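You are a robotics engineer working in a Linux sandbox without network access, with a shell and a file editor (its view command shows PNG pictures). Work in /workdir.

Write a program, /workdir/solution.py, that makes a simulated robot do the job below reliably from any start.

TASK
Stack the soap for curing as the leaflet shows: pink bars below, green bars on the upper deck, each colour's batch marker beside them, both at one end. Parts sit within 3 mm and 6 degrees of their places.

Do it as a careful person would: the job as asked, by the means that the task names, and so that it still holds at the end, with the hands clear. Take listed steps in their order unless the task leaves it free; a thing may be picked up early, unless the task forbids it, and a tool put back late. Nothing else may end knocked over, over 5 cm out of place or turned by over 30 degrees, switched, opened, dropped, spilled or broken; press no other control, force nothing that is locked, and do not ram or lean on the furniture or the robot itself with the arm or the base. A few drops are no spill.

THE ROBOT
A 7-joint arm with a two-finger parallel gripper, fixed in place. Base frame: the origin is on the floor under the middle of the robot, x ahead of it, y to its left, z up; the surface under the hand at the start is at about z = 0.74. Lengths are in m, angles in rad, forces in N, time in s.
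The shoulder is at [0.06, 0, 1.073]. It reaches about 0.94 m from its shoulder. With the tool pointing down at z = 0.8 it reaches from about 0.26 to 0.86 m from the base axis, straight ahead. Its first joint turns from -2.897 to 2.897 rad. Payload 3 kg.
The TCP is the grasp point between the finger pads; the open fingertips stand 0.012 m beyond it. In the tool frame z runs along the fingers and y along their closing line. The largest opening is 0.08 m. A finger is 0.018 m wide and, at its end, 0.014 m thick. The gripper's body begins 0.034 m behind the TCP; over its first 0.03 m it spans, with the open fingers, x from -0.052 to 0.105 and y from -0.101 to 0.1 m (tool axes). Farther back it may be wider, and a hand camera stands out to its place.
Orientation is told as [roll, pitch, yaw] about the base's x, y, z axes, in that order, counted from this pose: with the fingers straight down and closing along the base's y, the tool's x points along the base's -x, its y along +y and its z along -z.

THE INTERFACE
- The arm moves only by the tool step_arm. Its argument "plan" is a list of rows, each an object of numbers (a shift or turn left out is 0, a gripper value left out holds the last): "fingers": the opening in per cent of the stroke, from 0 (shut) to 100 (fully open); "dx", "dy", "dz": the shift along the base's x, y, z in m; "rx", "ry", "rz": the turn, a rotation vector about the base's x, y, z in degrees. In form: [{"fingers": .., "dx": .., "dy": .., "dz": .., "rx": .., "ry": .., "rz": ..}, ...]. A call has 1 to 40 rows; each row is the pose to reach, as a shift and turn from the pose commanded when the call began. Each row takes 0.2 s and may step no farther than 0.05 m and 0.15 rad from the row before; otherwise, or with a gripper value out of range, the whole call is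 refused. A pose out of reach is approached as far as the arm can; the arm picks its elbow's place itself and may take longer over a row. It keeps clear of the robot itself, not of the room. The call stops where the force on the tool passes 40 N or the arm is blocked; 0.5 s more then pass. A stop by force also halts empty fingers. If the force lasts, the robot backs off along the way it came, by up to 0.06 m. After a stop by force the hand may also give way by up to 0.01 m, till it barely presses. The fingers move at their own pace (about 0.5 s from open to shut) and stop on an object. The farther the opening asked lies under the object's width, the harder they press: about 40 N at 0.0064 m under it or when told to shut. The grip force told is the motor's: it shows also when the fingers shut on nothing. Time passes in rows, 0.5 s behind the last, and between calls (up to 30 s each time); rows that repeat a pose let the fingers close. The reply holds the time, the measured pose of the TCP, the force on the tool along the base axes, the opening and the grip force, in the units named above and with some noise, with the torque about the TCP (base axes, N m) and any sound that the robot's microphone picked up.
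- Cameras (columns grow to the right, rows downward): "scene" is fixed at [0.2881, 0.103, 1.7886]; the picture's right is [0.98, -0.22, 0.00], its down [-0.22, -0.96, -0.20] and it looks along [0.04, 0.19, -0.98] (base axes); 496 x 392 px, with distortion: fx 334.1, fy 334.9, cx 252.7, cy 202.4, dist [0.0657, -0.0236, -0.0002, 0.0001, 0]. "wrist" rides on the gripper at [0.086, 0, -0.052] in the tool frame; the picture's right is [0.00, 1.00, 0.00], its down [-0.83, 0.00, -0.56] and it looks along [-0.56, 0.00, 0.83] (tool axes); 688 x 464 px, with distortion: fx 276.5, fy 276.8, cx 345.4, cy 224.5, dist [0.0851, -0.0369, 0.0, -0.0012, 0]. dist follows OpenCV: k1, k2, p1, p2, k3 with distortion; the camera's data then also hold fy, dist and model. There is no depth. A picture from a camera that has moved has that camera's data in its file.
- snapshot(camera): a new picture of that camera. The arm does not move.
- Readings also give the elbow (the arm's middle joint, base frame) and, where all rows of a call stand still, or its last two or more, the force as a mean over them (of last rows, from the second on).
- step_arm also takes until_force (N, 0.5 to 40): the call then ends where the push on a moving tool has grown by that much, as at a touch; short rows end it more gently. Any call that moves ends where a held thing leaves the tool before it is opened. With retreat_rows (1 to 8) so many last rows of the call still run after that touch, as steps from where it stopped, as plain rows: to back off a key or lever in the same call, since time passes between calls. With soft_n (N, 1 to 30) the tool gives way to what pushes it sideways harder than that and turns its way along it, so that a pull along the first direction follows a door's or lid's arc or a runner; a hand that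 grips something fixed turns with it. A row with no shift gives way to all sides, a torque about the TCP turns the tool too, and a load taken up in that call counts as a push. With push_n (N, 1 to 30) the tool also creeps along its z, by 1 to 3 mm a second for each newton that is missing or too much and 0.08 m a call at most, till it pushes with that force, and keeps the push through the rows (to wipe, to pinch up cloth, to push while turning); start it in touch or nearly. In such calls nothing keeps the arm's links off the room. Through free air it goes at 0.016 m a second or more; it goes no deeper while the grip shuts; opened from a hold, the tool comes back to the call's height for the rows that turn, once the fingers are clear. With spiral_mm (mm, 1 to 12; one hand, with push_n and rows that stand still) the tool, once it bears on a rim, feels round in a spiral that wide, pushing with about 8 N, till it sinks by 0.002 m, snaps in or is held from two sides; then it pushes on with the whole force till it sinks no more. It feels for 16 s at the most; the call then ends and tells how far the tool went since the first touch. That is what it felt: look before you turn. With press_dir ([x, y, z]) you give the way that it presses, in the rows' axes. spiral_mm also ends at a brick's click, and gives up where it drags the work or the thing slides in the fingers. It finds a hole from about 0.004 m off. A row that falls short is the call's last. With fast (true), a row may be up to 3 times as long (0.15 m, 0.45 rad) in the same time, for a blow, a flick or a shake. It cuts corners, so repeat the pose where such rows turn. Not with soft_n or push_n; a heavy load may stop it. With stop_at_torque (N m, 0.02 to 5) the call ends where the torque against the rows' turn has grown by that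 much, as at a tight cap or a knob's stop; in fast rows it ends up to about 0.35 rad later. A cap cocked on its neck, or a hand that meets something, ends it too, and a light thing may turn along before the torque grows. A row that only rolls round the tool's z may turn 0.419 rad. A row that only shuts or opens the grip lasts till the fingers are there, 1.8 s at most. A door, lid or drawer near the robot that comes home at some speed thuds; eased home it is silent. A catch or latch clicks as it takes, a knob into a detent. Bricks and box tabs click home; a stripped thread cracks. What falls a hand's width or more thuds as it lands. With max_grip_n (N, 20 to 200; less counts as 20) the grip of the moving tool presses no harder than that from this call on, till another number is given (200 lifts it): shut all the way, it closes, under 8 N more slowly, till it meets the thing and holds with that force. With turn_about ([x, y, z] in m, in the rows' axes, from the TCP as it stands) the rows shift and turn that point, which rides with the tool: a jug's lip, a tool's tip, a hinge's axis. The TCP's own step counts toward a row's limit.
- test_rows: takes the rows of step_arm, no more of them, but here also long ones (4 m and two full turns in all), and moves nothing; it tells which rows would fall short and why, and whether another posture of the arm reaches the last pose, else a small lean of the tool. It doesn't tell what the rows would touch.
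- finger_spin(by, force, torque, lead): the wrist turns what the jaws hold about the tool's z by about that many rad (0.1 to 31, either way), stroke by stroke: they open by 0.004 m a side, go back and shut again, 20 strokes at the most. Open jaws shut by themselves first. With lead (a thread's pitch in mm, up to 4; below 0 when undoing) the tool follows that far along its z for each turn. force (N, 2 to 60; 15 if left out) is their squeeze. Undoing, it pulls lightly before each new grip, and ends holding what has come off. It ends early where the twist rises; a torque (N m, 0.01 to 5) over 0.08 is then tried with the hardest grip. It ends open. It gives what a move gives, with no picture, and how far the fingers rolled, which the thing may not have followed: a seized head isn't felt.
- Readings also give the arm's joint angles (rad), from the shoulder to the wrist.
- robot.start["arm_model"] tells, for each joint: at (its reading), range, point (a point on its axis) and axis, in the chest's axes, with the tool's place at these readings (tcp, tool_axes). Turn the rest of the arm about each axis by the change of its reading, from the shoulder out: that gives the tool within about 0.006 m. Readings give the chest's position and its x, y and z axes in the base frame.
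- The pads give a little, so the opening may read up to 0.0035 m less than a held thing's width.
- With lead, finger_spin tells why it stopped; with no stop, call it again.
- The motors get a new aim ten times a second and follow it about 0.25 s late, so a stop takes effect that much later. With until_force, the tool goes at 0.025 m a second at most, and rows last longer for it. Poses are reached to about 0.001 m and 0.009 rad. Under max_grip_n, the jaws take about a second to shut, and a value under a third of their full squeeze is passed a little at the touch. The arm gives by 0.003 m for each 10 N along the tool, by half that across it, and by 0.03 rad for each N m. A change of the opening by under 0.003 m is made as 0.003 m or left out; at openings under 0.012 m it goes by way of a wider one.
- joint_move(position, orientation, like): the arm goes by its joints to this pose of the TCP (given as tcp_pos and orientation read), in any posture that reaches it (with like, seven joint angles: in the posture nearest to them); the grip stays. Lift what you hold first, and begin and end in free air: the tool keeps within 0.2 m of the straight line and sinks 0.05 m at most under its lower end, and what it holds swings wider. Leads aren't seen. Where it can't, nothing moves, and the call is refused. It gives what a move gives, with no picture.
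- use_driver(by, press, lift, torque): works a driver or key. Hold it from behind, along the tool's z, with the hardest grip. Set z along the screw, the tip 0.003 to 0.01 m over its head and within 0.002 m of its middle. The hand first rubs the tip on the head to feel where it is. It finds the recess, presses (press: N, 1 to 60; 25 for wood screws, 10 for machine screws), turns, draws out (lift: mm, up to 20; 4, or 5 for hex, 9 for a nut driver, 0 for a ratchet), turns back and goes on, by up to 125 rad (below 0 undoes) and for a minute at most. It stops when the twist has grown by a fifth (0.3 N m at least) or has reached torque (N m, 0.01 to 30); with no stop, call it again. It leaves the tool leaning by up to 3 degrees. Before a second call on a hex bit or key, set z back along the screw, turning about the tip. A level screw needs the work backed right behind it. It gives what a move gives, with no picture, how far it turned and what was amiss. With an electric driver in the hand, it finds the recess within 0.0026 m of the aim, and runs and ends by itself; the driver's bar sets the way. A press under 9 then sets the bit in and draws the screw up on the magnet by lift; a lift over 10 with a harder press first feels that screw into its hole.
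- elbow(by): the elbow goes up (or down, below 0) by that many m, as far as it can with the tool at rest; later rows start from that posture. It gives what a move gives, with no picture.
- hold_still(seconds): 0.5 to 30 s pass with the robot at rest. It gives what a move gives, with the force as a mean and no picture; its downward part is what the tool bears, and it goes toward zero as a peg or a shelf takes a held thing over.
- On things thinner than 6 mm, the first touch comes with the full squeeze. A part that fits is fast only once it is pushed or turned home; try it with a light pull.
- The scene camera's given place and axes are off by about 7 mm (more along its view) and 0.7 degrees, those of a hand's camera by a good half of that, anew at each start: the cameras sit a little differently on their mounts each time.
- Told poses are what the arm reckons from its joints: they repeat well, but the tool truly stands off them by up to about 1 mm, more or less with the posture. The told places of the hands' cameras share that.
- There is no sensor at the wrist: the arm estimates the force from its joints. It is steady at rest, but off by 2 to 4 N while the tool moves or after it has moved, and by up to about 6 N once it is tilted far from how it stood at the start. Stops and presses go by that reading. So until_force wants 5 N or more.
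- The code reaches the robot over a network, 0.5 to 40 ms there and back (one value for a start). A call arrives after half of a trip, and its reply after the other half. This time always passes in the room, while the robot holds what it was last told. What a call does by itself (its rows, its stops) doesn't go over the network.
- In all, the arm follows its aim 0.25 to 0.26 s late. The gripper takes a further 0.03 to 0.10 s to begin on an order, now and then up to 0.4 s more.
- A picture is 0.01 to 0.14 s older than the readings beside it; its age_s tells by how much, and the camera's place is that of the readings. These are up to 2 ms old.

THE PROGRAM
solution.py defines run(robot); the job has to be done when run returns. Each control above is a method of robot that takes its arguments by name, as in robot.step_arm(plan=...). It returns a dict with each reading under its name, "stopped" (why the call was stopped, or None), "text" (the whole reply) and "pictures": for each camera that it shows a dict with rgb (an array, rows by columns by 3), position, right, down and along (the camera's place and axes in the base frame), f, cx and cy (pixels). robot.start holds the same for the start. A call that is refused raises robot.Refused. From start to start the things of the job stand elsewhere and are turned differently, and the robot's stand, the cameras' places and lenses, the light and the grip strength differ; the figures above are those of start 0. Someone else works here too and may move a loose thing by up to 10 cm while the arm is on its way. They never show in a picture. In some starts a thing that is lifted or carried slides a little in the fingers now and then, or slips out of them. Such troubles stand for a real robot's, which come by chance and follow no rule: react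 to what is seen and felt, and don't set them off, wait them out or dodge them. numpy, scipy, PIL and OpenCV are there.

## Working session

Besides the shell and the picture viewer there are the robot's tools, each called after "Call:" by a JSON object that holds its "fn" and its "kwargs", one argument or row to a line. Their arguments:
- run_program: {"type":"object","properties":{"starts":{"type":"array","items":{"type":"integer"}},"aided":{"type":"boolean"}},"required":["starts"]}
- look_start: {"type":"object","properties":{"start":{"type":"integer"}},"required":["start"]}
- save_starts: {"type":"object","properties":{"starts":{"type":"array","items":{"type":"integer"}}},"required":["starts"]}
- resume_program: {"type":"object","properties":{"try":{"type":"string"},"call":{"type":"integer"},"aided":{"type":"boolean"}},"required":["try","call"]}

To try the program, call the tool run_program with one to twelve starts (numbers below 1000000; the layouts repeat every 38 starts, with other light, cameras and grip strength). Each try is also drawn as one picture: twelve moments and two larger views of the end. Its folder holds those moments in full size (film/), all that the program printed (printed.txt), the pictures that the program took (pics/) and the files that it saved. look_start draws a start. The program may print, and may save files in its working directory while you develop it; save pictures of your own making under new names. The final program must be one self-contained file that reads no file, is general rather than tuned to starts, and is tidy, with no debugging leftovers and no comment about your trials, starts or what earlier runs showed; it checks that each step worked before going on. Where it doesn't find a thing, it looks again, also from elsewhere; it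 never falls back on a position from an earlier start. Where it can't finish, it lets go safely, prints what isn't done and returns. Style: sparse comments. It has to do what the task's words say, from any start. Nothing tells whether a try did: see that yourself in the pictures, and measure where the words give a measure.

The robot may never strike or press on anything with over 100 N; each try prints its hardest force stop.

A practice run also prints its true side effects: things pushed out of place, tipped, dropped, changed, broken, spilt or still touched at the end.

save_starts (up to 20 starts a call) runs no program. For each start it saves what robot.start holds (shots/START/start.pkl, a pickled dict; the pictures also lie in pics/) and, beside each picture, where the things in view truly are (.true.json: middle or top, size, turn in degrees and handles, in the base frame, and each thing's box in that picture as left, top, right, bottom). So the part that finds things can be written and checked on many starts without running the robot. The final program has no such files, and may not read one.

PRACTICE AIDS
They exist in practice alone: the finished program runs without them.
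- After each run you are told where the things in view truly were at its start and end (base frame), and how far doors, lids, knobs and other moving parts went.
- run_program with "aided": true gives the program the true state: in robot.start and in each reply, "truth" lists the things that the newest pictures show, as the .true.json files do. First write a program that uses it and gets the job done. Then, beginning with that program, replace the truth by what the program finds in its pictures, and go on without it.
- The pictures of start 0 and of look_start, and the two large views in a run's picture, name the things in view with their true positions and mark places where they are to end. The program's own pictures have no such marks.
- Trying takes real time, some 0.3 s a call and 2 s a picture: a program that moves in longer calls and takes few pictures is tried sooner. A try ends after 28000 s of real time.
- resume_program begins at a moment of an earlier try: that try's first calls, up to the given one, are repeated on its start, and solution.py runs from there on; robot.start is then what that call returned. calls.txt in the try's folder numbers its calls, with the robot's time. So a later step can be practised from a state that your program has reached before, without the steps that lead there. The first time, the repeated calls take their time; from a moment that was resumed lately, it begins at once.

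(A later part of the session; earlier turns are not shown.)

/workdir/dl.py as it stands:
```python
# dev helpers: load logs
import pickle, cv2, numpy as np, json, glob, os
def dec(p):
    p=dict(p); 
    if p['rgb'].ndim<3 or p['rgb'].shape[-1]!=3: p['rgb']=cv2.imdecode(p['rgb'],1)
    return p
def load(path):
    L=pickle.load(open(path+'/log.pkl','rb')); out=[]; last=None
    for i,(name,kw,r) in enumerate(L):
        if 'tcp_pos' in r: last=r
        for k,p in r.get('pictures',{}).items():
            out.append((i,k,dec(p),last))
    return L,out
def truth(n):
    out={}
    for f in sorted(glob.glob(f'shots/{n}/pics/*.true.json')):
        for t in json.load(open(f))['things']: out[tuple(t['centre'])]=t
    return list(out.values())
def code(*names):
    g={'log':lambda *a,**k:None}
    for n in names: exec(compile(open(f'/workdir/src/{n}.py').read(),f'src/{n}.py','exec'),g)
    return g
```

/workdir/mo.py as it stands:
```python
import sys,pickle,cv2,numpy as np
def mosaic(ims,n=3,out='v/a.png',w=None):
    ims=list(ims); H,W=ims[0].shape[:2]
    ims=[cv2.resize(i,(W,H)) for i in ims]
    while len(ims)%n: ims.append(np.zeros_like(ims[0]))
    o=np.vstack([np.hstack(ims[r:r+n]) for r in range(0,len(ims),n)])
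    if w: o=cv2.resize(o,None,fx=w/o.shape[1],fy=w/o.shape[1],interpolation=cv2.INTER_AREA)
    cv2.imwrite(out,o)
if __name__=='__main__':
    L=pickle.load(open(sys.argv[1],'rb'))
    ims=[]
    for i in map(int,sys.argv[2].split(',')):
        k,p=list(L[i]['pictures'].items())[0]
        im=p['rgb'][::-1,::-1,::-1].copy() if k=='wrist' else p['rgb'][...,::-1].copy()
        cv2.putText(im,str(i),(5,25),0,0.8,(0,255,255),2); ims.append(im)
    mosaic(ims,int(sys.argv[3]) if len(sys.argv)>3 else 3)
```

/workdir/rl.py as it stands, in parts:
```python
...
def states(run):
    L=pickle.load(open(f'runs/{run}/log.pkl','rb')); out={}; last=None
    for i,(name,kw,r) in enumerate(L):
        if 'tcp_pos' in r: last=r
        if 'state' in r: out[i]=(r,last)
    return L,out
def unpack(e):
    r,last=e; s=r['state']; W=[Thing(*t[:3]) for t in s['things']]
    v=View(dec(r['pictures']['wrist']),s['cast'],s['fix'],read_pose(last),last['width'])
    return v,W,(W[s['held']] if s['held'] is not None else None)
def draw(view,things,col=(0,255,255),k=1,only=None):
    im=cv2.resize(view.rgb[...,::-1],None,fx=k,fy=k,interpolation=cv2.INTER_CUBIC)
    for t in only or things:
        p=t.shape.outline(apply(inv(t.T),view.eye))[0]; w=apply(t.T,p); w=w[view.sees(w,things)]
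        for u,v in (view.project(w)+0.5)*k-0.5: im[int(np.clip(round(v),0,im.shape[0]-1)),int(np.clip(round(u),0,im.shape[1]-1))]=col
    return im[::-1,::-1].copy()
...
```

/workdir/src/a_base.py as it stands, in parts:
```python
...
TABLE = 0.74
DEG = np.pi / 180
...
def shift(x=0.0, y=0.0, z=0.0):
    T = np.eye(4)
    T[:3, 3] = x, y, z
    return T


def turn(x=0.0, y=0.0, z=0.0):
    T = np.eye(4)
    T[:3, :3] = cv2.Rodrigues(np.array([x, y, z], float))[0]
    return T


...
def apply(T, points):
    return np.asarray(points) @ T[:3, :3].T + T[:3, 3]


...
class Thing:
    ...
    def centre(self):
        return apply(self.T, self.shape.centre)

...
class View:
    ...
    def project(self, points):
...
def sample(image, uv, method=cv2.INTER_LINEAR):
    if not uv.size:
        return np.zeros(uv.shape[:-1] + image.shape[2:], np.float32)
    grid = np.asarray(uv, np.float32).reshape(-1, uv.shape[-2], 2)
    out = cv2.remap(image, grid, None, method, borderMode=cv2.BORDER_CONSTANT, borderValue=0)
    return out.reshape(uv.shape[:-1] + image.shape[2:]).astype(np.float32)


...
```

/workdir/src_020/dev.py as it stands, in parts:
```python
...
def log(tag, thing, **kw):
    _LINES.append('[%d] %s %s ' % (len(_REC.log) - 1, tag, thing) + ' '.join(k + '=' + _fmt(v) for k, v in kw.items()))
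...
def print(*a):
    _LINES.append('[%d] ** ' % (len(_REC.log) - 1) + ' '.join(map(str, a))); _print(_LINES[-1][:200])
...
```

Call:
{"fn": "run_program", "kwargs": {
  "starts": [152,153,154,155,156,157,158,159,160,161,162,163]
}}

```text
start 152: the program ran to its end; ended at 610 s after 354 calls; force stops 0; side effects: none; picture: runs/024_start152/film.png
truly, at the start (base frame, m): rack base middle [0.413, 0.42, 0.754], turned -45.0 degrees; upper deck middle [0.31, 0.322, 0.749], turned -41.0 degrees; rack post middle [0.295, 0.623, 0.804], turned 45.0 degrees; rack post middle [0.261, 0.657, 0.804], turned 45.0 degrees; rack post middle [0.616, 0.302, 0.804], turned 45.0 degrees; rack post middle [0.65, 0.268, 0.804], turned 45.0 degrees; pink soap bar middle [0.132, 0.448, 0.773], turned -132.0 degrees; pink soap bar middle [0.052, 0.541, 0.773], turned 48.0 degrees; pink soap bar middle [0.458, 0.086, 0.773], turned -134.0 degrees; pink soap bar middle [0.178, 0.574, 0.773], turned 41.0 degrees; pink soap bar middle [0.516, 0.221, 0.773], turned 32.0 degrees; pink soap bar middle [0.609, 0.125, 0.773], turned 34.0 degrees; pink batch marker middle [0.214, 0.639, 0.748], turned 0.0 degrees; green soap bar middle [0.086, 0.487, 0.773], turned 42.0 degrees; green soap bar middle [0.416, 0.113, 0.773], turned 41.0 degrees; green soap bar middle [0.527, 0.044, 0.773], turned 92.0 degrees
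truly, at the end (base frame, m): rack base middle [0.413, 0.42, 0.754], turned -45.0 degrees; upper deck middle [0.413, 0.42, 0.872], turned -45.0 degrees; rack post middle [0.274, 0.502, 0.815], turned 28.0 degrees; rack post middle [0.331, 0.559, 0.815], turned 57.0 degrees; rack post middle [0.552, 0.336, 0.815], turned 84.0 degrees; rack post middle [0.495, 0.28, 0.815], turned 63.0 degrees; pink soap bar middle [0.462, 0.37, 0.793], turned -135.0 degrees; pink soap bar middle [0.365, 0.467, 0.793], turned 46.0 degrees; pink soap bar middle [0.332, 0.502, 0.793], turned -135.0 degrees; pink soap bar middle [0.397, 0.436, 0.793], turned 45.0 degrees; pink soap bar middle [0.496, 0.337, 0.793], turned 45.0 degrees; pink soap bar middle [0.431, 0.403, 0.793], turned 46.0 degrees; pink batch marker middle [0.525, 0.308, 0.78], turned -135.0 degrees; green soap bar middle [0.461, 0.372, 0.906], turned 45.0 degrees; green soap bar middle [0.428, 0.404, 0.906], turned 45.0 degrees; green soap bar middle [0.397, 0.436, 0.906], turned 45.0 degrees
[354] ** The stack is complete.
355 calls, 88 pictures, 1053 s, cpu 81 s

start 153: the program ran to its end; ended at 530 s after 316 calls; force stops 0; side effects: none; picture: runs/024_start153/film.png
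truly, at the start (base frame, m): rack base middle [0.493, 0.373, 0.754], turned -50.0 degrees; upper deck middle [0.383, 0.249, 0.749], turned -42.0 degrees; rack post middle [0.366, 0.552, 0.804], turned 45.0 degrees; rack post middle [0.332, 0.586, 0.804], turned 45.0 degrees; rack post middle [0.687, 0.231, 0.804], turned 45.0 degrees; rack post middle [0.721, 0.197, 0.804], turned 45.0 degrees; pink soap bar middle [0.181, 0.359, 0.773], turned -136.0 degrees; pink soap bar middle [0.117, 0.481, 0.773], turned 47.0 degrees; pink soap bar middle [0.543, 0.02, 0.773], turned 47.0 degrees; pink soap bar middle [0.247, 0.503, 0.773], turned 47.0 degrees; pink soap bar middle [0.616, 0.172, 0.773], turned 46.0 degrees; pink soap bar middle [0.685, 0.051, 0.773], turned 38.0 degrees; pink batch marker middle [0.37, 0.671, 0.765], turned -16.0 degrees; green soap bar middle [0.138, 0.407, 0.773], turned 49.0 degrees; green soap bar middle [0.492, 0.059, 0.773], turned 44.0 degrees; green soap bar middle [0.59, -0.031, 0.773], turned 26.0 degrees
truly, at the end (base frame, m): rack base middle [0.493, 0.373, 0.754], turned -50.0 degrees; upper deck middle [0.493, 0.373, 0.872], turned -50.0 degrees; rack post middle [0.423, 0.519, 0.815], turned 24.0 degrees; rack post middle [0.362, 0.468, 0.815], turned 28.0 degrees; rack post middle [0.562, 0.226, 0.815], turned 33.0 degrees; pink soap bar middle [0.449, 0.427, 0.793], turned -140.0 degrees; pink soap bar middle [0.478, 0.391, 0.793], turned 39.0 degrees; pink soap bar middle [0.536, 0.32, 0.793], turned 39.0 degrees; pink soap bar middle [0.42, 0.463, 0.793], turned 39.0 degrees; pink soap bar middle [0.565, 0.283, 0.793], turned 39.0 degrees; pink soap bar middle [0.507, 0.356, 0.793], turned 40.0 degrees; green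 soap bar middle [0.477, 0.391, 0.906], turned 39.0 degrees; green soap bar middle [0.508, 0.354, 0.906], turned 40.0 degrees; green soap bar middle [0.536, 0.32, 0.906], turned 40.0 degrees; green soap bar middle [0.419, 0.462, 0.906], turned 39.0 degrees; green soap bar middle [0.449, 0.425, 0.906], turned 40.0 degrees
[316] ** The stack is complete.
317 calls, 75 pictures, 937 s, cpu 69 s

start 154: the program ran to its end; ended at 678 s after 404 calls; force stops 0; side effects: none; picture: runs/024_start154/film.png
truly, at the start (base frame, m): rack base middle [0.511, 0.44, 0.754], turned -49.0 degrees; upper deck middle [0.369, 0.309, 0.749], turned -43.0 degrees; rack post middle [0.366, 0.623, 0.804], turned 45.0 degrees; rack post middle [0.332, 0.657, 0.804], turned 45.0 degrees; rack post middle [0.687, 0.302, 0.804], turned 45.0 degrees; rack post middle [0.721, 0.268, 0.804], turned 45.0 degrees; pink soap bar middle [0.21, 0.446, 0.773], turned 47.0 degrees; pink soap bar middle [0.092, 0.519, 0.773], turned 25.0 degrees; pink soap bar middle [0.556, 0.104, 0.773], turned 46.0 degrees; pink soap bar middle [0.242, 0.566, 0.773], turned 50.0 degrees; pink soap bar middle [0.602, 0.228, 0.773], turned 36.0 degrees; pink soap bar middle [0.7, 0.174, 0.773], turned 42.0 degrees; pink batch marker middle [0.392, 0.701, 0.765], turned 131.0 degrees; green soap bar middle [0.166, 0.487, 0.773], turned 40.0 degrees; green soap bar middle [0.487, 0.125, 0.773], turned 31.0 degrees; green soap bar middle [0.612, 0.071, 0.773], turned -109.0 degrees
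truly, at the end (base frame, m): rack base middle [0.511, 0.44, 0.754], turned -49.0 degrees; upper deck middle [0.511, 0.44, 0.872], turned -49.0 degrees; rack post middle [0.438, 0.584, 0.815], turned 24.0 degrees; rack post middle [0.378, 0.531, 0.815], turned 62.0 degrees; rack post middle [0.585, 0.295, 0.815], turned 62.0 degrees; pink soap bar middle [0.466, 0.491, 0.793], turned 43.0 degrees; pink soap bar middle [0.588, 0.354, 0.793], turned 42.0 degrees; pink soap bar middle [0.435, 0.527, 0.793], turned 41.0 degrees; pink soap bar middle [0.526, 0.422, 0.793], turned 43.0 degrees; pink soap bar middle [0.495, 0.458, 0.793], turned 42.0 degrees; pink soap bar middle [0.556, 0.389, 0.793], turned 42.0 degrees; green soap bar middle [0.496, 0.457, 0.906], turned 42.0 degrees; green soap bar middle [0.587, 0.353, 0.906], turned 41.0 degrees; green soap bar middle [0.556, 0.387, 0.906], turned -139.0 degrees; green soap bar middle [0.435, 0.527, 0.906], turned 41.0 degrees; green soap bar middle [0.466, 0.491, 0.906], turned 43.0 degrees
[119] ** STOP stopped in row 1: the held thing left the tool; the commanded pose is now the measured one
[119] ** Setback: the pink bar slipped out.
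[253] ** STOP stopped in row 7: the held thing left the tool; the commanded pose is now the measured one
[253] ** Setback: the green bar slipped out.
[321] ** STOP stopped in row 6: the held thing left the tool; the commanded pose is now the measured one
[321] ** Setback: the green bar slipped out.
[404] ** The stack is complete.
405 calls, 111 pictures, 1141 s, cpu 90 s

start 155: the program ran to its end; ended at 661 s after 381 calls; force stops 0; side effects: none; picture: runs/024_start155/film.png
truly, at the start (base frame, m): rack base middle [0.492, 0.443, 0.754], turned -45.0 degrees; upper deck middle [0.398, 0.318, 0.749], turned -44.0 degrees; rack post middle [0.401, 0.658, 0.804], turned 45.0 degrees; rack post middle [0.367, 0.692, 0.804], turned 45.0 degrees; rack post middle [0.722, 0.337, 0.804], turned 45.0 degrees; rack post middle [0.756, 0.303, 0.804], turned 45.0 degrees; pink soap bar middle [0.231, 0.458, 0.773], turned 49.0 degrees; pink soap bar middle [0.148, 0.564, 0.773], turned 13.0 degrees; pink soap bar middle [0.585, 0.136, 0.773], turned 36.0 degrees; pink soap bar middle [0.286, 0.599, 0.773], turned 45.0 degrees; pink soap bar middle [0.66, 0.282, 0.773], turned 41.0 degrees; pink soap bar middle [0.721, 0.168, 0.773], turned 47.0 degrees; pink batch marker middle [0.438, 0.773, 0.765], turned -67.0 degrees; green soap bar middle [0.179, 0.497, 0.773], turned 47.0 degrees; green soap bar middle [0.552, 0.172, 0.773], turned 46.0 degrees; green soap bar middle [0.624, 0.09, 0.773], turned 59.0 degrees
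truly, at the end (base frame, m): rack base middle [0.492, 0.443, 0.754], turned -45.0 degrees; upper deck middle [0.492, 0.443, 0.872], turned -46.0 degrees; rack post middle [0.411, 0.582, 0.815], turned 20.0 degrees; rack post middle [0.353, 0.527, 0.815], turned 37.0 degrees; rack post middle [0.573, 0.303, 0.815], turned 61.0 degrees; pink soap bar middle [0.509, 0.426, 0.793], turned 45.0 degrees; pink soap bar middle [0.444, 0.491, 0.793], turned 46.0 degrees; pink soap bar middle [0.476, 0.459, 0.793], turned 45.0 degrees; pink soap bar middle [0.541, 0.394, 0.793], turned 44.0 degrees; pink soap bar middle [0.574, 0.359, 0.793], turned 45.0 degrees; pink soap bar middle [0.412, 0.525, 0.793], turned 44.0 degrees; green soap bar middle [0.476, 0.46, 0.906], turned 44.0 degrees; green soap bar middle [0.573, 0.359, 0.906], turned 44.0 degrees; green soap bar middle [0.54, 0.394, 0.906], turned 44.0 degrees; green soap bar middle [0.412, 0.525, 0.906], turned 44.0 degrees; green soap bar middle [0.445, 0.491, 0.906], turned 44.0 degrees
[381] ** The stack is complete.
382 calls, 97 pictures, 1125 s, cpu 120 s

start 156: the program ran to its end; ended at 532 s after 304 calls; force stops 0; side effects: none; picture: runs/024_start156/film.png
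truly, at the start (base frame, m): rack base middle [0.564, -0.034, 0.754], turned -92.0 degrees; upper deck middle [0.354, -0.053, 0.749], turned -94.0 degrees; rack post middle [0.599, 0.182, 0.804], turned 0.0 degrees; rack post middle [0.599, 0.23, 0.804], turned 0.0 degrees; rack post middle [0.599, -0.272, 0.804], turned 0.0 degrees; rack post middle [0.599, -0.32, 0.804], turned 0.0 degrees; pink soap bar middle [0.377, 0.162, 0.773], turned 5.0 degrees; pink soap bar middle [0.356, 0.31, 0.773], turned -1.0 degrees; pink soap bar middle [0.348, -0.317, 0.773], turned -8.0 degrees; pink soap bar middle [0.503, 0.233, 0.773], turned -2.0 degrees; pink soap bar middle [0.487, -0.249, 0.773], turned -18.0 degrees; pink soap bar middle [0.485, -0.4, 0.773], turned -1.0 degrees; pink batch marker middle [0.764, 0.284, 0.765], turned 90.0 degrees; green soap bar middle [0.396, 0.227, 0.773], turned 15.0 degrees; green soap bar middle [0.359, -0.267, 0.773], turned -4.0 degrees; green soap bar middle [0.339, -0.398, 0.773], turned 39.0 degrees
truly, at the end (base frame, m): rack base middle [0.564, -0.034, 0.754], turned -92.0 degrees; upper deck middle [0.564, -0.034, 0.872], turned -92.0 degrees; rack post middle [0.608, 0.122, 0.815], turned -65.0 degrees; rack post middle [0.528, 0.124, 0.815], turned 6.0 degrees; rack post middle [0.519, -0.189, 0.815], turned -4.0 degrees; pink soap bar middle [0.562, -0.103, 0.793], turned -1.0 degrees; pink soap bar middle [0.564, -0.058, 0.793], turned -2.0 degrees; pink soap bar middle [0.564, -0.011, 0.793], turned -2.0 degrees; pink soap bar middle [0.566, 0.033, 0.793], turned -2.0 degrees; pink soap bar middle [0.56, -0.151, 0.793], turned -1.0 degrees; pink soap bar middle [0.566, 0.08, 0.793], turned -2.0 degrees; pink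 batch marker middle [0.559, -0.192, 0.78], turned 178.0 degrees; green soap bar middle [0.566, 0.034, 0.906], turned 0.0 degrees; green soap bar middle [0.564, -0.059, 0.906], turned -2.0 degrees; green soap bar middle [0.564, -0.012, 0.906], turned 179.0 degrees; green soap bar middle [0.567, 0.081, 0.906], turned -2.0 degrees
[304] ** The stack is complete.
305 calls, 76 pictures, 928 s, cpu 74 s

start 157: the program ran to its end; ended at 470 s after 289 calls; force stops 0; side effects: none; picture: runs/024_start157/film.png
truly, at the start (base frame, m): rack base middle [0.397, 0.46, 0.754], turned -39.0 degrees; upper deck middle [0.249, 0.338, 0.749], turned -54.0 degrees; rack post middle [0.26, 0.658, 0.804], turned 45.0 degrees; rack post middle [0.226, 0.692, 0.804], turned 45.0 degrees; rack post middle [0.581, 0.337, 0.804], turned 45.0 degrees; rack post middle [0.615, 0.303, 0.804], turned 45.0 degrees; pink soap bar middle [0.098, 0.485, 0.773], turned 42.0 degrees; pink soap bar middle [0.02, 0.583, 0.773], turned 47.0 degrees; pink soap bar middle [0.44, 0.101, 0.773], turned 43.0 degrees; pink soap bar middle [0.15, 0.616, 0.773], turned -126.0 degrees; pink soap bar middle [0.495, 0.249, 0.773], turned 47.0 degrees; pink soap bar middle [0.591, 0.189, 0.773], turned -111.0 degrees; pink batch marker middle [0.177, 0.768, 0.765], turned -58.0 degrees; green soap bar middle [0.035, 0.513, 0.773], turned 63.0 degrees; green soap bar middle [0.396, 0.152, 0.773], turned 72.0 degrees; green soap bar middle [0.48, 0.055, 0.773], turned -135.0 degrees
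truly, at the end (base frame, m): rack base middle [0.397, 0.46, 0.754], turned -39.0 degrees; upper deck middle [0.397, 0.459, 0.872], turned -39.0 degrees; rack post middle [0.302, 0.59, 0.815], turned 38.0 degrees; rack post middle [0.251, 0.528, 0.815], turned 65.0 degrees; rack post middle [0.493, 0.328, 0.815], turned 90.0 degrees; pink soap bar middle [0.416, 0.444, 0.793], turned 52.0 degrees; pink soap bar middle [0.345, 0.503, 0.793], turned 50.0 degrees; pink soap bar middle [0.451, 0.415, 0.793], turned 50.0 degrees; pink soap bar middle [0.38, 0.474, 0.793], turned -130.0 degrees; pink soap bar middle [0.308, 0.534, 0.793], turned 51.0 degrees; pink soap bar middle [0.487, 0.385, 0.793], turned -129.0 degrees; green soap bar middle [0.415, 0.444, 0.906], turned 52.0 degrees; green soap bar middle [0.487, 0.385, 0.906], turned 51.0 degrees; green soap bar middle [0.45, 0.415, 0.906], turned -130.0 degrees; green soap bar middle [0.307, 0.532, 0.906], turned 50.0 degrees; green soap bar middle [0.344, 0.503, 0.906], turned 53.0 degrees
[289] ** The stack is complete.
290 calls, 71 pictures, 891 s, cpu 58 s

start 158: the program ran to its end; ended at 599 s after 341 calls; force stops 0; side effects: none; picture: runs/024_start158/film.png
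truly, at the start (base frame, m): rack base middle [0.504, 0.511, 0.754], turned -50.0 degrees; upper deck middle [0.36, 0.369, 0.749], turned -53.0 degrees; rack post middle [0.366, 0.694, 0.804], turned 45.0 degrees; rack post middle [0.332, 0.728, 0.804], turned 45.0 degrees; rack post middle [0.687, 0.372, 0.804], turned 45.0 degrees; rack post middle [0.721, 0.339, 0.804], turned 45.0 degrees; pink soap bar middle [0.194, 0.499, 0.773], turned 42.0 degrees; pink soap bar middle [0.118, 0.613, 0.773], turned 26.0 degrees; pink soap bar middle [0.542, 0.159, 0.773], turned 38.0 degrees; pink soap bar middle [0.236, 0.652, 0.773], turned 29.0 degrees; pink soap bar middle [0.619, 0.309, 0.773], turned 50.0 degrees; pink soap bar middle [0.703, 0.208, 0.773], turned 52.0 degrees; pink batch marker middle [0.372, 0.822, 0.765], turned -90.0 degrees; green soap bar middle [0.158, 0.567, 0.773], turned 39.0 degrees; green soap bar middle [0.483, 0.193, 0.773], turned 50.0 degrees; green soap bar middle [0.605, 0.115, 0.773], turned -90.0 degrees
truly, at the end (base frame, m): rack base middle [0.504, 0.511, 0.754], turned -50.0 degrees; upper deck middle [0.505, 0.511, 0.872], turned -50.0 degrees; rack post middle [0.436, 0.657, 0.815], turned 59.0 degrees; rack post middle [0.373, 0.606, 0.815], turned 27.0 degrees; rack post middle [0.574, 0.364, 0.815], turned 57.0 degrees; pink soap bar middle [0.52, 0.492, 0.793], turned 40.0 degrees; pink soap bar middle [0.431, 0.599, 0.793], turned 40.0 degrees; pink soap bar middle [0.548, 0.457, 0.793], turned 40.0 degrees; pink soap bar middle [0.461, 0.564, 0.793], turned 41.0 degrees; pink soap bar middle [0.579, 0.422, 0.793], turned 41.0 degrees; pink soap bar middle [0.491, 0.529, 0.793], turned 39.0 degrees; green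 soap bar middle [0.461, 0.565, 0.906], turned 40.0 degrees; green soap bar middle [0.548, 0.457, 0.906], turned 40.0 degrees; green soap bar middle [0.431, 0.599, 0.906], turned -140.0 degrees; green soap bar middle [0.521, 0.492, 0.906], turned 40.0 degrees; green soap bar middle [0.49, 0.528, 0.906], turned -140.0 degrees
[341] ** The stack is complete.
342 calls, 82 pictures, 1093 s, cpu 90 s

start 159: the program ran to its end; ended at 448 s after 272 calls; force stops 0; side effects: none; picture: runs/024_start159/film.png
truly, at the start (base frame, m): rack base middle [0.462, 0.459, 0.754], turned -55.0 degrees; upper deck middle [0.327, 0.346, 0.749], turned -43.0 degrees; rack post middle [0.33, 0.658, 0.804], turned 45.0 degrees; rack post middle [0.296, 0.692, 0.804], turned 45.0 degrees; rack post middle [0.651, 0.337, 0.804], turned 45.0 degrees; rack post middle [0.685, 0.303, 0.804], turned 45.0 degrees; pink soap bar middle [0.175, 0.498, 0.773], turned 39.0 degrees; pink soap bar middle [0.083, 0.567, 0.773], turned 36.0 degrees; pink soap bar middle [0.512, 0.16, 0.773], turned 47.0 degrees; pink soap bar middle [0.223, 0.615, 0.773], turned 41.0 degrees; pink soap bar middle [0.566, 0.264, 0.773], turned 49.0 degrees; pink soap bar middle [0.651, 0.176, 0.773], turned 22.0 degrees; pink batch marker middle [0.295, 0.791, 0.765], turned -63.0 degrees; green soap bar middle [0.12, 0.52, 0.773], turned 41.0 degrees; green soap bar middle [0.461, 0.191, 0.773], turned 47.0 degrees; green soap bar middle [0.546, 0.063, 0.773], turned 169.0 degrees
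truly, at the end (base frame, m): rack base middle [0.462, 0.459, 0.754], turned -55.0 degrees; upper deck middle [0.462, 0.46, 0.872], turned -55.0 degrees; rack post middle [0.405, 0.61, 0.815], turned 25.0 degrees; rack post middle [0.339, 0.565, 0.815], turned 27.0 degrees; rack post middle [0.519, 0.307, 0.815], turned 58.0 degrees; pink soap bar middle [0.448, 0.478, 0.793], turned 35.0 degrees; pink soap bar middle [0.423, 0.515, 0.793], turned 37.0 degrees; pink soap bar middle [0.5, 0.402, 0.793], turned 35.0 degrees; pink soap bar middle [0.475, 0.439, 0.793], turned 37.0 degrees; pink soap bar middle [0.395, 0.553, 0.793], turned 35.0 degrees; pink soap bar middle [0.528, 0.364, 0.793], turned 36.0 degrees; green soap bar middle [0.423, 0.516, 0.906], turned 37.0 degrees; green soap bar middle [0.528, 0.363, 0.906], turned 35.0 degrees; green soap bar middle [0.501, 0.404, 0.906], turned -145.0 degrees; green soap bar middle [0.447, 0.479, 0.906], turned 35.0 degrees; green soap bar middle [0.475, 0.441, 0.906], turned 37.0 degrees
[272] ** The stack is complete.
273 calls, 68 pictures, 825 s, cpu 56 s

start 160: the program ran to its end; ended at 147 s after 72 calls; force stops 0; side effects: none; picture: runs/024_start160/film.png
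truly, at the start (base frame, m): rack base middle [0.437, 0.5, 0.754], turned -38.0 degrees; upper deck middle [0.313, 0.411, 0.749], turned -43.0 degrees; rack post middle [0.295, 0.694, 0.804], turned 45.0 degrees; rack post middle [0.261, 0.728, 0.804], turned 45.0 degrees; rack post middle [0.616, 0.373, 0.804], turned 45.0 degrees; rack post middle [0.65, 0.339, 0.804], turned 45.0 degrees; pink soap bar middle [0.135, 0.521, 0.773], turned 43.0 degrees; pink soap bar middle [0.043, 0.595, 0.773], turned 30.0 degrees; pink soap bar middle [0.463, 0.167, 0.773], turned -135.0 degrees; pink soap bar middle [0.175, 0.633, 0.773], turned 45.0 degrees; pink soap bar middle [0.541, 0.3, 0.773], turned 37.0 degrees; pink soap bar middle [0.58, 0.172, 0.773], turned 51.0 degrees; pink batch marker middle [0.205, 0.792, 0.765], turned 82.0 degrees; green soap bar middle [0.088, 0.555, 0.773], turned 45.0 degrees; green soap bar middle [0.441, 0.21, 0.773], turned 42.0 degrees; green soap bar middle [0.505, 0.091, 0.773], turned -114.0 degrees
truly, at the end (base frame, m): rack base middle [0.437, 0.5, 0.754], turned -38.0 degrees; upper deck middle [0.313, 0.411, 0.749], turned -43.0 degrees; rack post middle [0.295, 0.694, 0.804], turned 45.0 degrees; rack post middle [0.261, 0.728, 0.804], turned 45.0 degrees; rack post middle [0.616, 0.373, 0.804], turned 45.0 degrees; rack post middle [0.65, 0.339, 0.804], turned 45.0 degrees; pink soap bar middle [0.135, 0.521, 0.773], turned 43.0 degrees; pink soap bar middle [0.043, 0.595, 0.773], turned 30.0 degrees; pink soap bar middle [0.463, 0.167, 0.773], turned -135.0 degrees; pink soap bar middle [0.175, 0.633, 0.773], turned 45.0 degrees; pink soap bar middle [0.541, 0.3, 0.773], turned 37.0 degrees; pink soap bar middle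 [0.58, 0.172, 0.773], turned 51.0 degrees; pink batch marker middle [0.205, 0.792, 0.765], turned 82.0 degrees; green soap bar middle [0.088, 0.555, 0.773], turned 45.0 degrees; green soap bar middle [0.441, 0.21, 0.773], turned 42.0 degrees; green soap bar middle [0.505, 0.091, 0.773], turned -114.0 degrees
[72] ** Not finished: can't find the pink bar.
73 calls, 33 pictures, 265 s, cpu 68 s

start 161: the program ran to its end; ended at 550 s after 333 calls; force stops 0; side effects: none; picture: runs/024_start161/film.png
truly, at the start (base frame, m): rack base middle [0.349, 0.525, 0.754], turned -2.0 degrees; upper deck middle [0.352, 0.366, 0.749], turned 2.0 degrees; rack post middle [0.118, 0.599, 0.804], turned 90.0 degrees; rack post middle [0.07, 0.599, 0.804], turned 90.0 degrees; rack post middle [0.572, 0.599, 0.804], turned 90.0 degrees; rack post middle [0.62, 0.599, 0.804], turned 90.0 degrees; pink soap bar middle [0.12, 0.354, 0.773], turned 87.0 degrees; pink soap bar middle [0.003, 0.347, 0.773], turned 91.0 degrees; pink soap bar middle [0.63, 0.339, 0.773], turned 78.0 degrees; pink soap bar middle [0.076, 0.527, 0.773], turned 89.0 degrees; pink soap bar middle [0.565, 0.513, 0.773], turned 83.0 degrees; pink soap bar middle [0.684, 0.481, 0.773], turned 97.0 degrees; pink batch marker middle [0.009, 0.77, 0.765], turned 39.0 degrees; green soap bar middle [0.058, 0.378, 0.773], turned 87.0 degrees; green soap bar middle [0.567, 0.358, 0.773], turned 88.0 degrees; green soap bar middle [0.713, 0.371, 0.773], turned 73.0 degrees
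truly, at the end (base frame, m): rack base middle [0.349, 0.525, 0.754], turned -2.0 degrees; upper deck middle [0.349, 0.525, 0.872], turned -2.0 degrees; rack post middle [0.193, 0.569, 0.815], turned 141.0 degrees; rack post middle [0.19, 0.489, 0.815], turned 84.0 degrees; rack post middle [0.504, 0.48, 0.815], turned 87.0 degrees; pink soap bar middle [0.371, 0.525, 0.793], turned 89.0 degrees; pink soap bar middle [0.326, 0.526, 0.793], turned 88.0 degrees; pink soap bar middle [0.281, 0.527, 0.793], turned 89.0 degrees; pink soap bar middle [0.466, 0.522, 0.793], turned 88.0 degrees; pink soap bar middle [0.234, 0.527, 0.793], turned 88.0 degrees; pink soap bar middle [0.418, 0.523, 0.793], turned 88.0 degrees; green soap bar middle [0.374, 0.525, 0.906], turned 88.0 degrees; green soap bar middle [0.466, 0.52, 0.906], turned 88.0 degrees; green soap bar middle [0.417, 0.523, 0.906], turned 88.0 degrees; green soap bar middle [0.234, 0.528, 0.906], turned 88.0 degrees; green soap bar middle [0.28, 0.529, 0.906], turned 91.0 degrees
[333] ** The stack is complete.
334 calls, 81 pictures, 996 s, cpu 68 s

start 162: the program ran to its end; ended at 455 s after 275 calls; force stops 0; side effects: none; picture: runs/024_start162/film.png
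truly, at the start (base frame, m): rack base middle [0.721, -0.091, 0.754], turned -95.0 degrees; upper deck middle [0.532, -0.1, 0.749], turned -104.0 degrees; rack post middle [0.749, 0.132, 0.804], turned 0.0 degrees; rack post middle [0.749, 0.18, 0.804], turned 0.0 degrees; rack post middle [0.749, -0.322, 0.804], turned 0.0 degrees; rack post middle [0.749, -0.37, 0.804], turned 0.0 degrees; pink soap bar middle [0.523, 0.119, 0.773], turned -6.0 degrees; pink soap bar middle [0.527, 0.254, 0.773], turned 3.0 degrees; pink soap bar middle [0.491, -0.374, 0.773], turned 1.0 degrees; pink soap bar middle [0.656, 0.18, 0.773], turned 13.0 degrees; pink soap bar middle [0.636, -0.314, 0.773], turned -5.0 degrees; pink soap bar middle [0.637, -0.436, 0.773], turned 149.0 degrees; pink batch marker middle [0.906, 0.259, 0.765], turned -151.0 degrees; green soap bar middle [0.502, 0.178, 0.773], turned 5.0 degrees; green soap bar middle [0.483, -0.316, 0.773], turned 1.0 degrees; green soap bar middle [0.52, -0.435, 0.773], turned 3.0 degrees
truly, at the end (base frame, m): rack base middle [0.721, -0.091, 0.754], turned -95.0 degrees; upper deck middle [0.721, -0.092, 0.872], turned -95.0 degrees; rack post middle [0.773, 0.062, 0.815], turned -68.0 degrees; rack post middle [0.694, 0.068, 0.815], turned -3.0 degrees; rack post middle [0.668, -0.244, 0.815], turned -9.0 degrees; pink soap bar middle [0.727, -0.024, 0.793], turned -4.0 degrees; pink soap bar middle [0.719, -0.115, 0.793], turned -4.0 degrees; pink soap bar middle [0.715, -0.161, 0.793], turned -5.0 degrees; pink soap bar middle [0.723, -0.068, 0.793], turned -4.0 degrees; pink soap bar middle [0.73, 0.023, 0.793], turned -5.0 degrees; pink soap bar middle [0.711, -0.208, 0.793], turned 176.0 degrees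; green soap bar middle [0.72, -0.117, 0.906], turned -5.0 degrees; green soap bar middle [0.713, -0.208, 0.906], turned -4.0 degrees; green soap bar middle [0.723, -0.069, 0.906], turned -4.0 degrees; green soap bar middle [0.73, 0.023, 0.906], turned -5.0 degrees; green soap bar middle [0.727, -0.024, 0.906], turned -3.0 degrees
[275] ** The stack is complete.
276 calls, 68 pictures, 867 s, cpu 56 s

start 163: the program ran to its end; ended at 551 s after 317 calls; force stops 0; side effects: none; picture: runs/024_start163/film.png
truly, at the start (base frame, m): rack base middle [0.245, 0.554, 0.754], turned -170.0 degrees; upper deck middle [0.24, 0.373, 0.749], turned 7.0 degrees; rack post middle [0.018, 0.599, 0.804], turned 90.0 degrees; rack post middle [-0.03, 0.599, 0.804], turned 90.0 degrees; rack post middle [0.472, 0.599, 0.804], turned 90.0 degrees; rack post middle [0.52, 0.599, 0.804], turned 90.0 degrees; pink soap bar middle [0.026, 0.393, 0.773], turned 80.0 degrees; pink soap bar middle [-0.088, 0.345, 0.773], turned 95.0 degrees; pink soap bar middle [0.513, 0.346, 0.773], turned 82.0 degrees; pink soap bar middle [-0.028, 0.479, 0.773], turned 91.0 degrees; pink soap bar middle [0.472, 0.492, 0.773], turned 84.0 degrees; pink soap bar middle [0.59, 0.524, 0.773], turned 138.0 degrees; pink batch marker middle [-0.014, 0.786, 0.765], turned -101.0 degrees; green soap bar middle [-0.031, 0.338, 0.773], turned 79.0 degrees; green soap bar middle [0.457, 0.388, 0.773], turned 92.0 degrees; green soap bar middle [0.581, 0.354, 0.773], turned 106.0 degrees
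truly, at the end (base frame, m): rack base middle [0.245, 0.554, 0.754], turned -170.0 degrees; upper deck middle [0.245, 0.554, 0.872], turned 10.0 degrees; rack post middle [0.083, 0.566, 0.815], turned 136.0 degrees; rack post middle [0.097, 0.488, 0.815], turned 100.0 degrees; rack post middle [0.407, 0.541, 0.815], turned 95.0 degrees; pink soap bar middle [0.269, 0.558, 0.793], turned 100.0 degrees; pink soap bar middle [0.312, 0.567, 0.793], turned 100.0 degrees; pink soap bar middle [0.36, 0.573, 0.793], turned 100.0 degrees; pink soap bar middle [0.222, 0.55, 0.793], turned 100.0 degrees; pink soap bar middle [0.131, 0.534, 0.793], turned 99.0 degrees; pink soap bar middle [0.177, 0.542, 0.793], turned 100.0 degrees; green soap bar middle [0.179, 0.543, 0.906], turned 100.0 degrees; green soap bar middle [0.36, 0.575, 0.906], turned 100.0 degrees; green soap bar middle [0.131, 0.534, 0.906], turned 99.0 degrees; green soap bar middle [0.222, 0.549, 0.906], turned 100.0 degrees; green soap bar middle [0.268, 0.559, 0.906], turned 100.0 degrees
[317] ** The stack is complete.
318 calls, 75 pictures, 985 s, cpu 75 s
```

```bash
cd /workdir; export OMP_NUM_THREADS=1 OPENBLAS_NUM_THREADS=1; grep -v "stock" runs/024_start160/log.txt | cut -c1-150 | head -24; python - <<'E'
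import pickle
L=pickle.load(open('/workdir/runs/024_start160/log.pkl','rb')); print([i for i,e in enumerate(L) if e[0]=='snapshot'])
E
```

```text
[20] offer pink bar at=(151.8 501.9 773.7) z=(0.0 0.0 1.0) score=0.44 sup=0.30 fill=0.51 seen=3.59
[20] offer pink bar at=(60.8 574.8 773.7) z=(0.0 0.0 1.0) score=0.43 sup=0.37 fill=0.44 seen=2.01
[20] offer pink bar at=(42.4 598.1 753.0) z=(-1.0 0.0 0.0) score=0.43 sup=0.13 fill=0.62 seen=2.33
[20] offer pink bar at=(554.0 182.4 773.7) z=(0.0 0.0 1.0) score=0.41 sup=0.31 fill=0.34 seen=2.39
[20] offer pink bar at=(62.6 601.7 753.0) z=(-1.0 0.0 0.0) score=0.29 sup=0.08 fill=0.55 seen=2.13
[20] offer pink bar at=(151.8 501.9 773.7) z=(0.0 0.0 1.0) score=0.44 sup=0.30 fill=0.51 seen=3.59
[20] offer pink bar at=(60.8 574.8 773.7) z=(0.0 0.0 1.0) score=0.43 sup=0.37 fill=0.44 seen=2.01
[20] offer pink bar at=(42.4 598.1 753.0) z=(-1.0 0.0 0.0) score=0.43 sup=0.13 fill=0.62 seen=2.33
[20] offer pink bar at=(554.0 182.4 773.7) z=(0.0 0.0 1.0) score=0.41 sup=0.31 fill=0.34 seen=2.39
[20] offer pink bar at=(62.6 601.7 753.0) z=(-1.0 0.0 0.0) score=0.29 sup=0.08 fill=0.55 seen=2.13
[20] offer pink bar at=(151.8 501.9 773.7) z=(0.0 0.0 1.0) score=0.44 sup=0.30 fill=0.51 seen=3.59
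[20] offer pink bar at=(60.8 574.8 773.7) z=(0.0 0.0 1.0) score=0.43 sup=0.37 fill=0.44 seen=2.01
[20] offer pink bar at=(42.4 598.1 753.0) z=(-1.0 0.0 0.0) score=0.43 sup=0.13 fill=0.62 seen=2.33
[20] offer pink bar at=(554.0 182.4 773.7) z=(0.0 0.0 1.0) score=0.41 sup=0.31 fill=0.34 seen=2.39
[20] offer pink bar at=(62.6 601.7 753.0) z=(-1.0 0.0 0.0) score=0.29 sup=0.08 fill=0.55 seen=2.13
[37] offer pink bar at=(446.0 616.9 784.0) z=(0.0 1.0 0.0) score=0.57 sup=0.09 fill=0.13 seen=4.49
[37] offer pink bar at=(56.6 576.7 773.7) z=(0.0 0.0 1.0) score=0.25 sup=0.18 fill=0.37 seen=1.71
[37] offer pink bar at=(446.0 616.9 784.0) z=(0.0 1.0 0.0) score=0.57 sup=0.09 fill=0.13 seen=4.49
[37] offer pink bar at=(56.6 576.7 773.7) z=(0.0 0.0 1.0) score=0.25 sup=0.18 fill=0.37 seen=1.71
[37] offer pink bar at=(446.0 616.9 784.0) z=(0.0 1.0 0.0) score=0.57 sup=0.09 fill=0.13 seen=4.49
[37] offer pink bar at=(56.6 576.7 773.7) z=(0.0 0.0 1.0) score=0.25 sup=0.18 fill=0.37 seen=1.71
[54] offer pink bar at=(150.8 500.6 773.7) z=(0.0 0.0 1.0) score=0.52 sup=0.25 fill=0.61 seen=4.31
[54] offer pink bar at=(55.0 580.3 773.7) z=(0.0 0.0 1.0) score=0.51 sup=0.13 fill=0.61 seen=1.91
[54] offer pink bar at=(558.5 281.3 773.7) z=(0.0 0.0 1.0) score=0.40 sup=0.35 fill=0.31 seen=2.63
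[3, 5, 7, 9, 11, 14, 16, 18, 20, 22, 24, 26, 28, 31, 33, 35, 37, 39, 41, 43, 45, 48, 50, 52, 54, 56, 58, 61, 63, 66, 68, 70, 72]
```

```bash
cd /workdir; export OMP_NUM_THREADS=1 OPENBLAS_NUM_THREADS=1; cat > t67.py <<'E'
from rl import *
from mo import mosaic
L,S=states('024_start160'); ims=[]
fix=S[72][0]['state']['fix']; W=[Thing(*t[:3]) for t in S[72][0]['state']['things']]
print([(str(t),np.round(t.centre[:2],3).tolist()) for t in W if t.sort==('bar','pink')], S[72][0]['state']['cast'])
for i in (5,7,18):
    S[i][0]['state']['fix']=fix; v,_,_=unpack(S[i]); ims.append(draw(v,W)); 
for i in (5,7,18):
    v,_,_=unpack(S[i]); ims.append(np.dstack([v.like['white'],v.like['green'],v.like['pink']])[::-1,::-1].__mul__(255).astype(np.uint8))
mosaic(ims,3)
E
python t67.py
```

```text
[('pink bar', [0.58, 0.173]), ('pink bar', [0.135, 0.521]), ('pink bar', [0.541, 0.3]), ('pink bar', [0.176, 0.634]), ('pink bar', [0.462, 0.167])] [ 0.04193354 -0.06556368]
```

View /workdir/v/a.png

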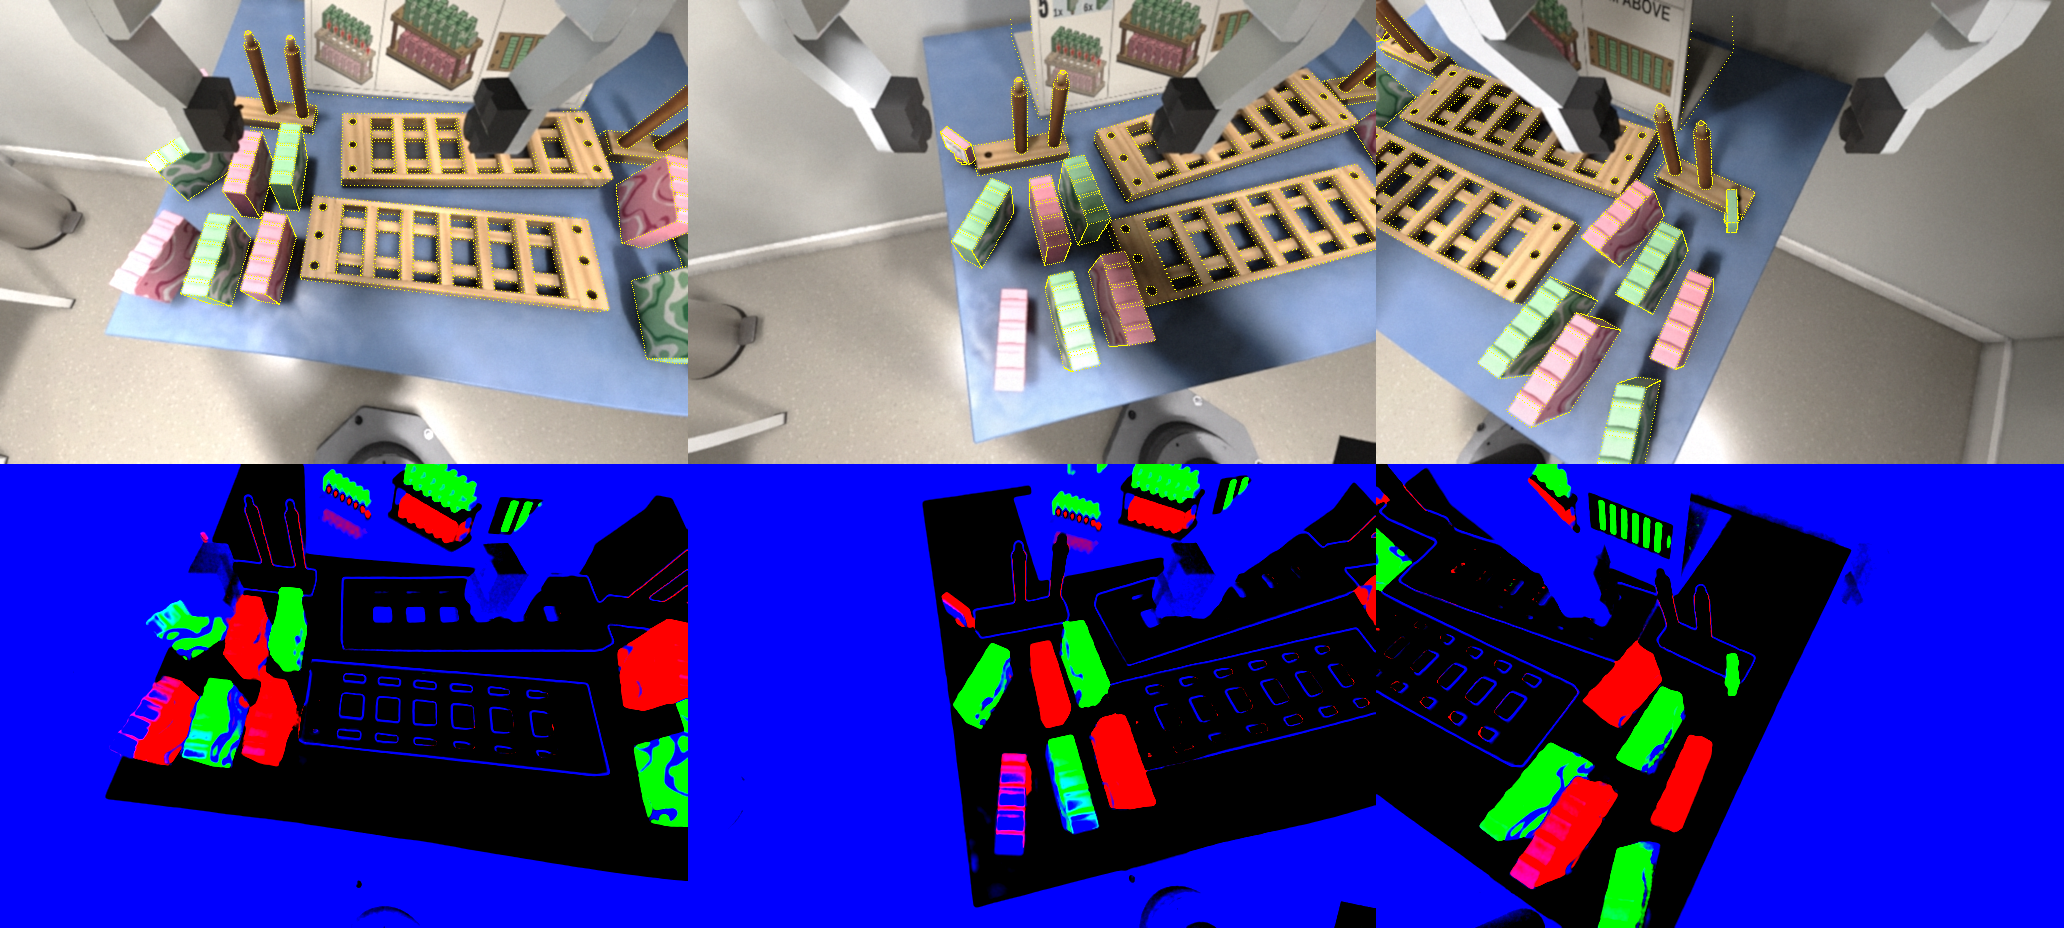

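```bash
cd /workdir; export OMP_NUM_THREADS=1 OPENBLAS_NUM_THREADS=1; cat > t68.py <<'E'
from rl import *
L,S=states('024_start160'); fix=S[72][0]['state']['fix']
for name,T in (('pink',shift(0.043,0.595,TABLE)@turn(z=120*DEG)),('green',shift(0.088,0.555,TABLE)@turn(z=135*DEG))):
  for i in (5,7,24,41):
    S[i][0]['state']['fix']=fix; v,_,_=unpack(S[i]); P=apply(T,[(0,y,0.0655) for y in (-.04,-.02,0,.02,.04)]); uv=v.project(P)
    print(name,i,sample(v.smooth,uv).astype(int).tolist(),sample(v.like[name],uv).round(1))
v,_,_=unpack(S[7]); print(v.smooth[464-1-350,688-1-295],v.smooth[464-1-310,688-1-290], v.smooth[464-1-450,688-1-495])
E
python t68.py; ls t*.py | tr '\n' ' '; grep -l "first_survey\|take_stock" t*.py
```

```text
pink 5 [[255, 232, 250], [255, 245, 255], [255, 255, 254], [253, 253, 253], [255, 255, 255]] [1.  0.2 0.  0.  0. ]
pink 7 [[255, 234, 246], [253, 244, 254], [254, 253, 254], [255, 254, 255], [254, 253, 253]] [1.  0.1 0.  0.  0. ]
pink 24 [[255, 254, 254], [253, 254, 254], [255, 255, 255], [255, 255, 255], [255, 255, 254]] [0. 0. 0. 0. 0.]
pink 41 [[255, 238, 252], [255, 255, 255], [254, 255, 255], [255, 255, 255], [255, 254, 254]] [1. 0. 0. 0. 0.]
green 5 [[217, 255, 219], [215, 254, 216], [223, 255, 224], [238, 253, 240], [249, 255, 251]] [1. 1. 1. 1. 0.]
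green 7 [[186, 241, 187], [221, 255, 222], [235, 254, 235], [243, 254, 245], [255, 254, 255]] [1.  1.  1.  0.6 0. ]
green 24 [[229, 254, 231], [255, 254, 254], [254, 255, 254], [254, 254, 253], [254, 253, 253]] [1. 0. 0. 0. 0.]
green 41 [[172, 221, 172], [231, 255, 232], [255, 255, 255], [255, 254, 254], [254, 253, 253]] [1. 1. 0. 0. 0.]
[202 212 236] [161 177 215] [86 85 86]
t1.py t10.py t11.py t12.py t13.py t14.py t15.py t16.py t17.py t18.py t19.py t2.py t20.py t21.py t22.py t23.py t24.py t25.py t26.py t27.py t28.py t3.py t30.py t31.py t32.py t33.py t34.py t35.py t36.py t37.py t38.py t39.py t4.py t40.py t41.py t42.py t43.py t44.py t45.py t46.py t47.py t48.py t49.py t5.py t50.py t51.py t52.py t53.py t54.py t55.py t56.py t57.py t58.py t6.py t60.py t61.py t62.py t63.py t64.py t65.py t66.py t67.py t68.py t7.py t8.py t9.py tl.py tv.py 
```

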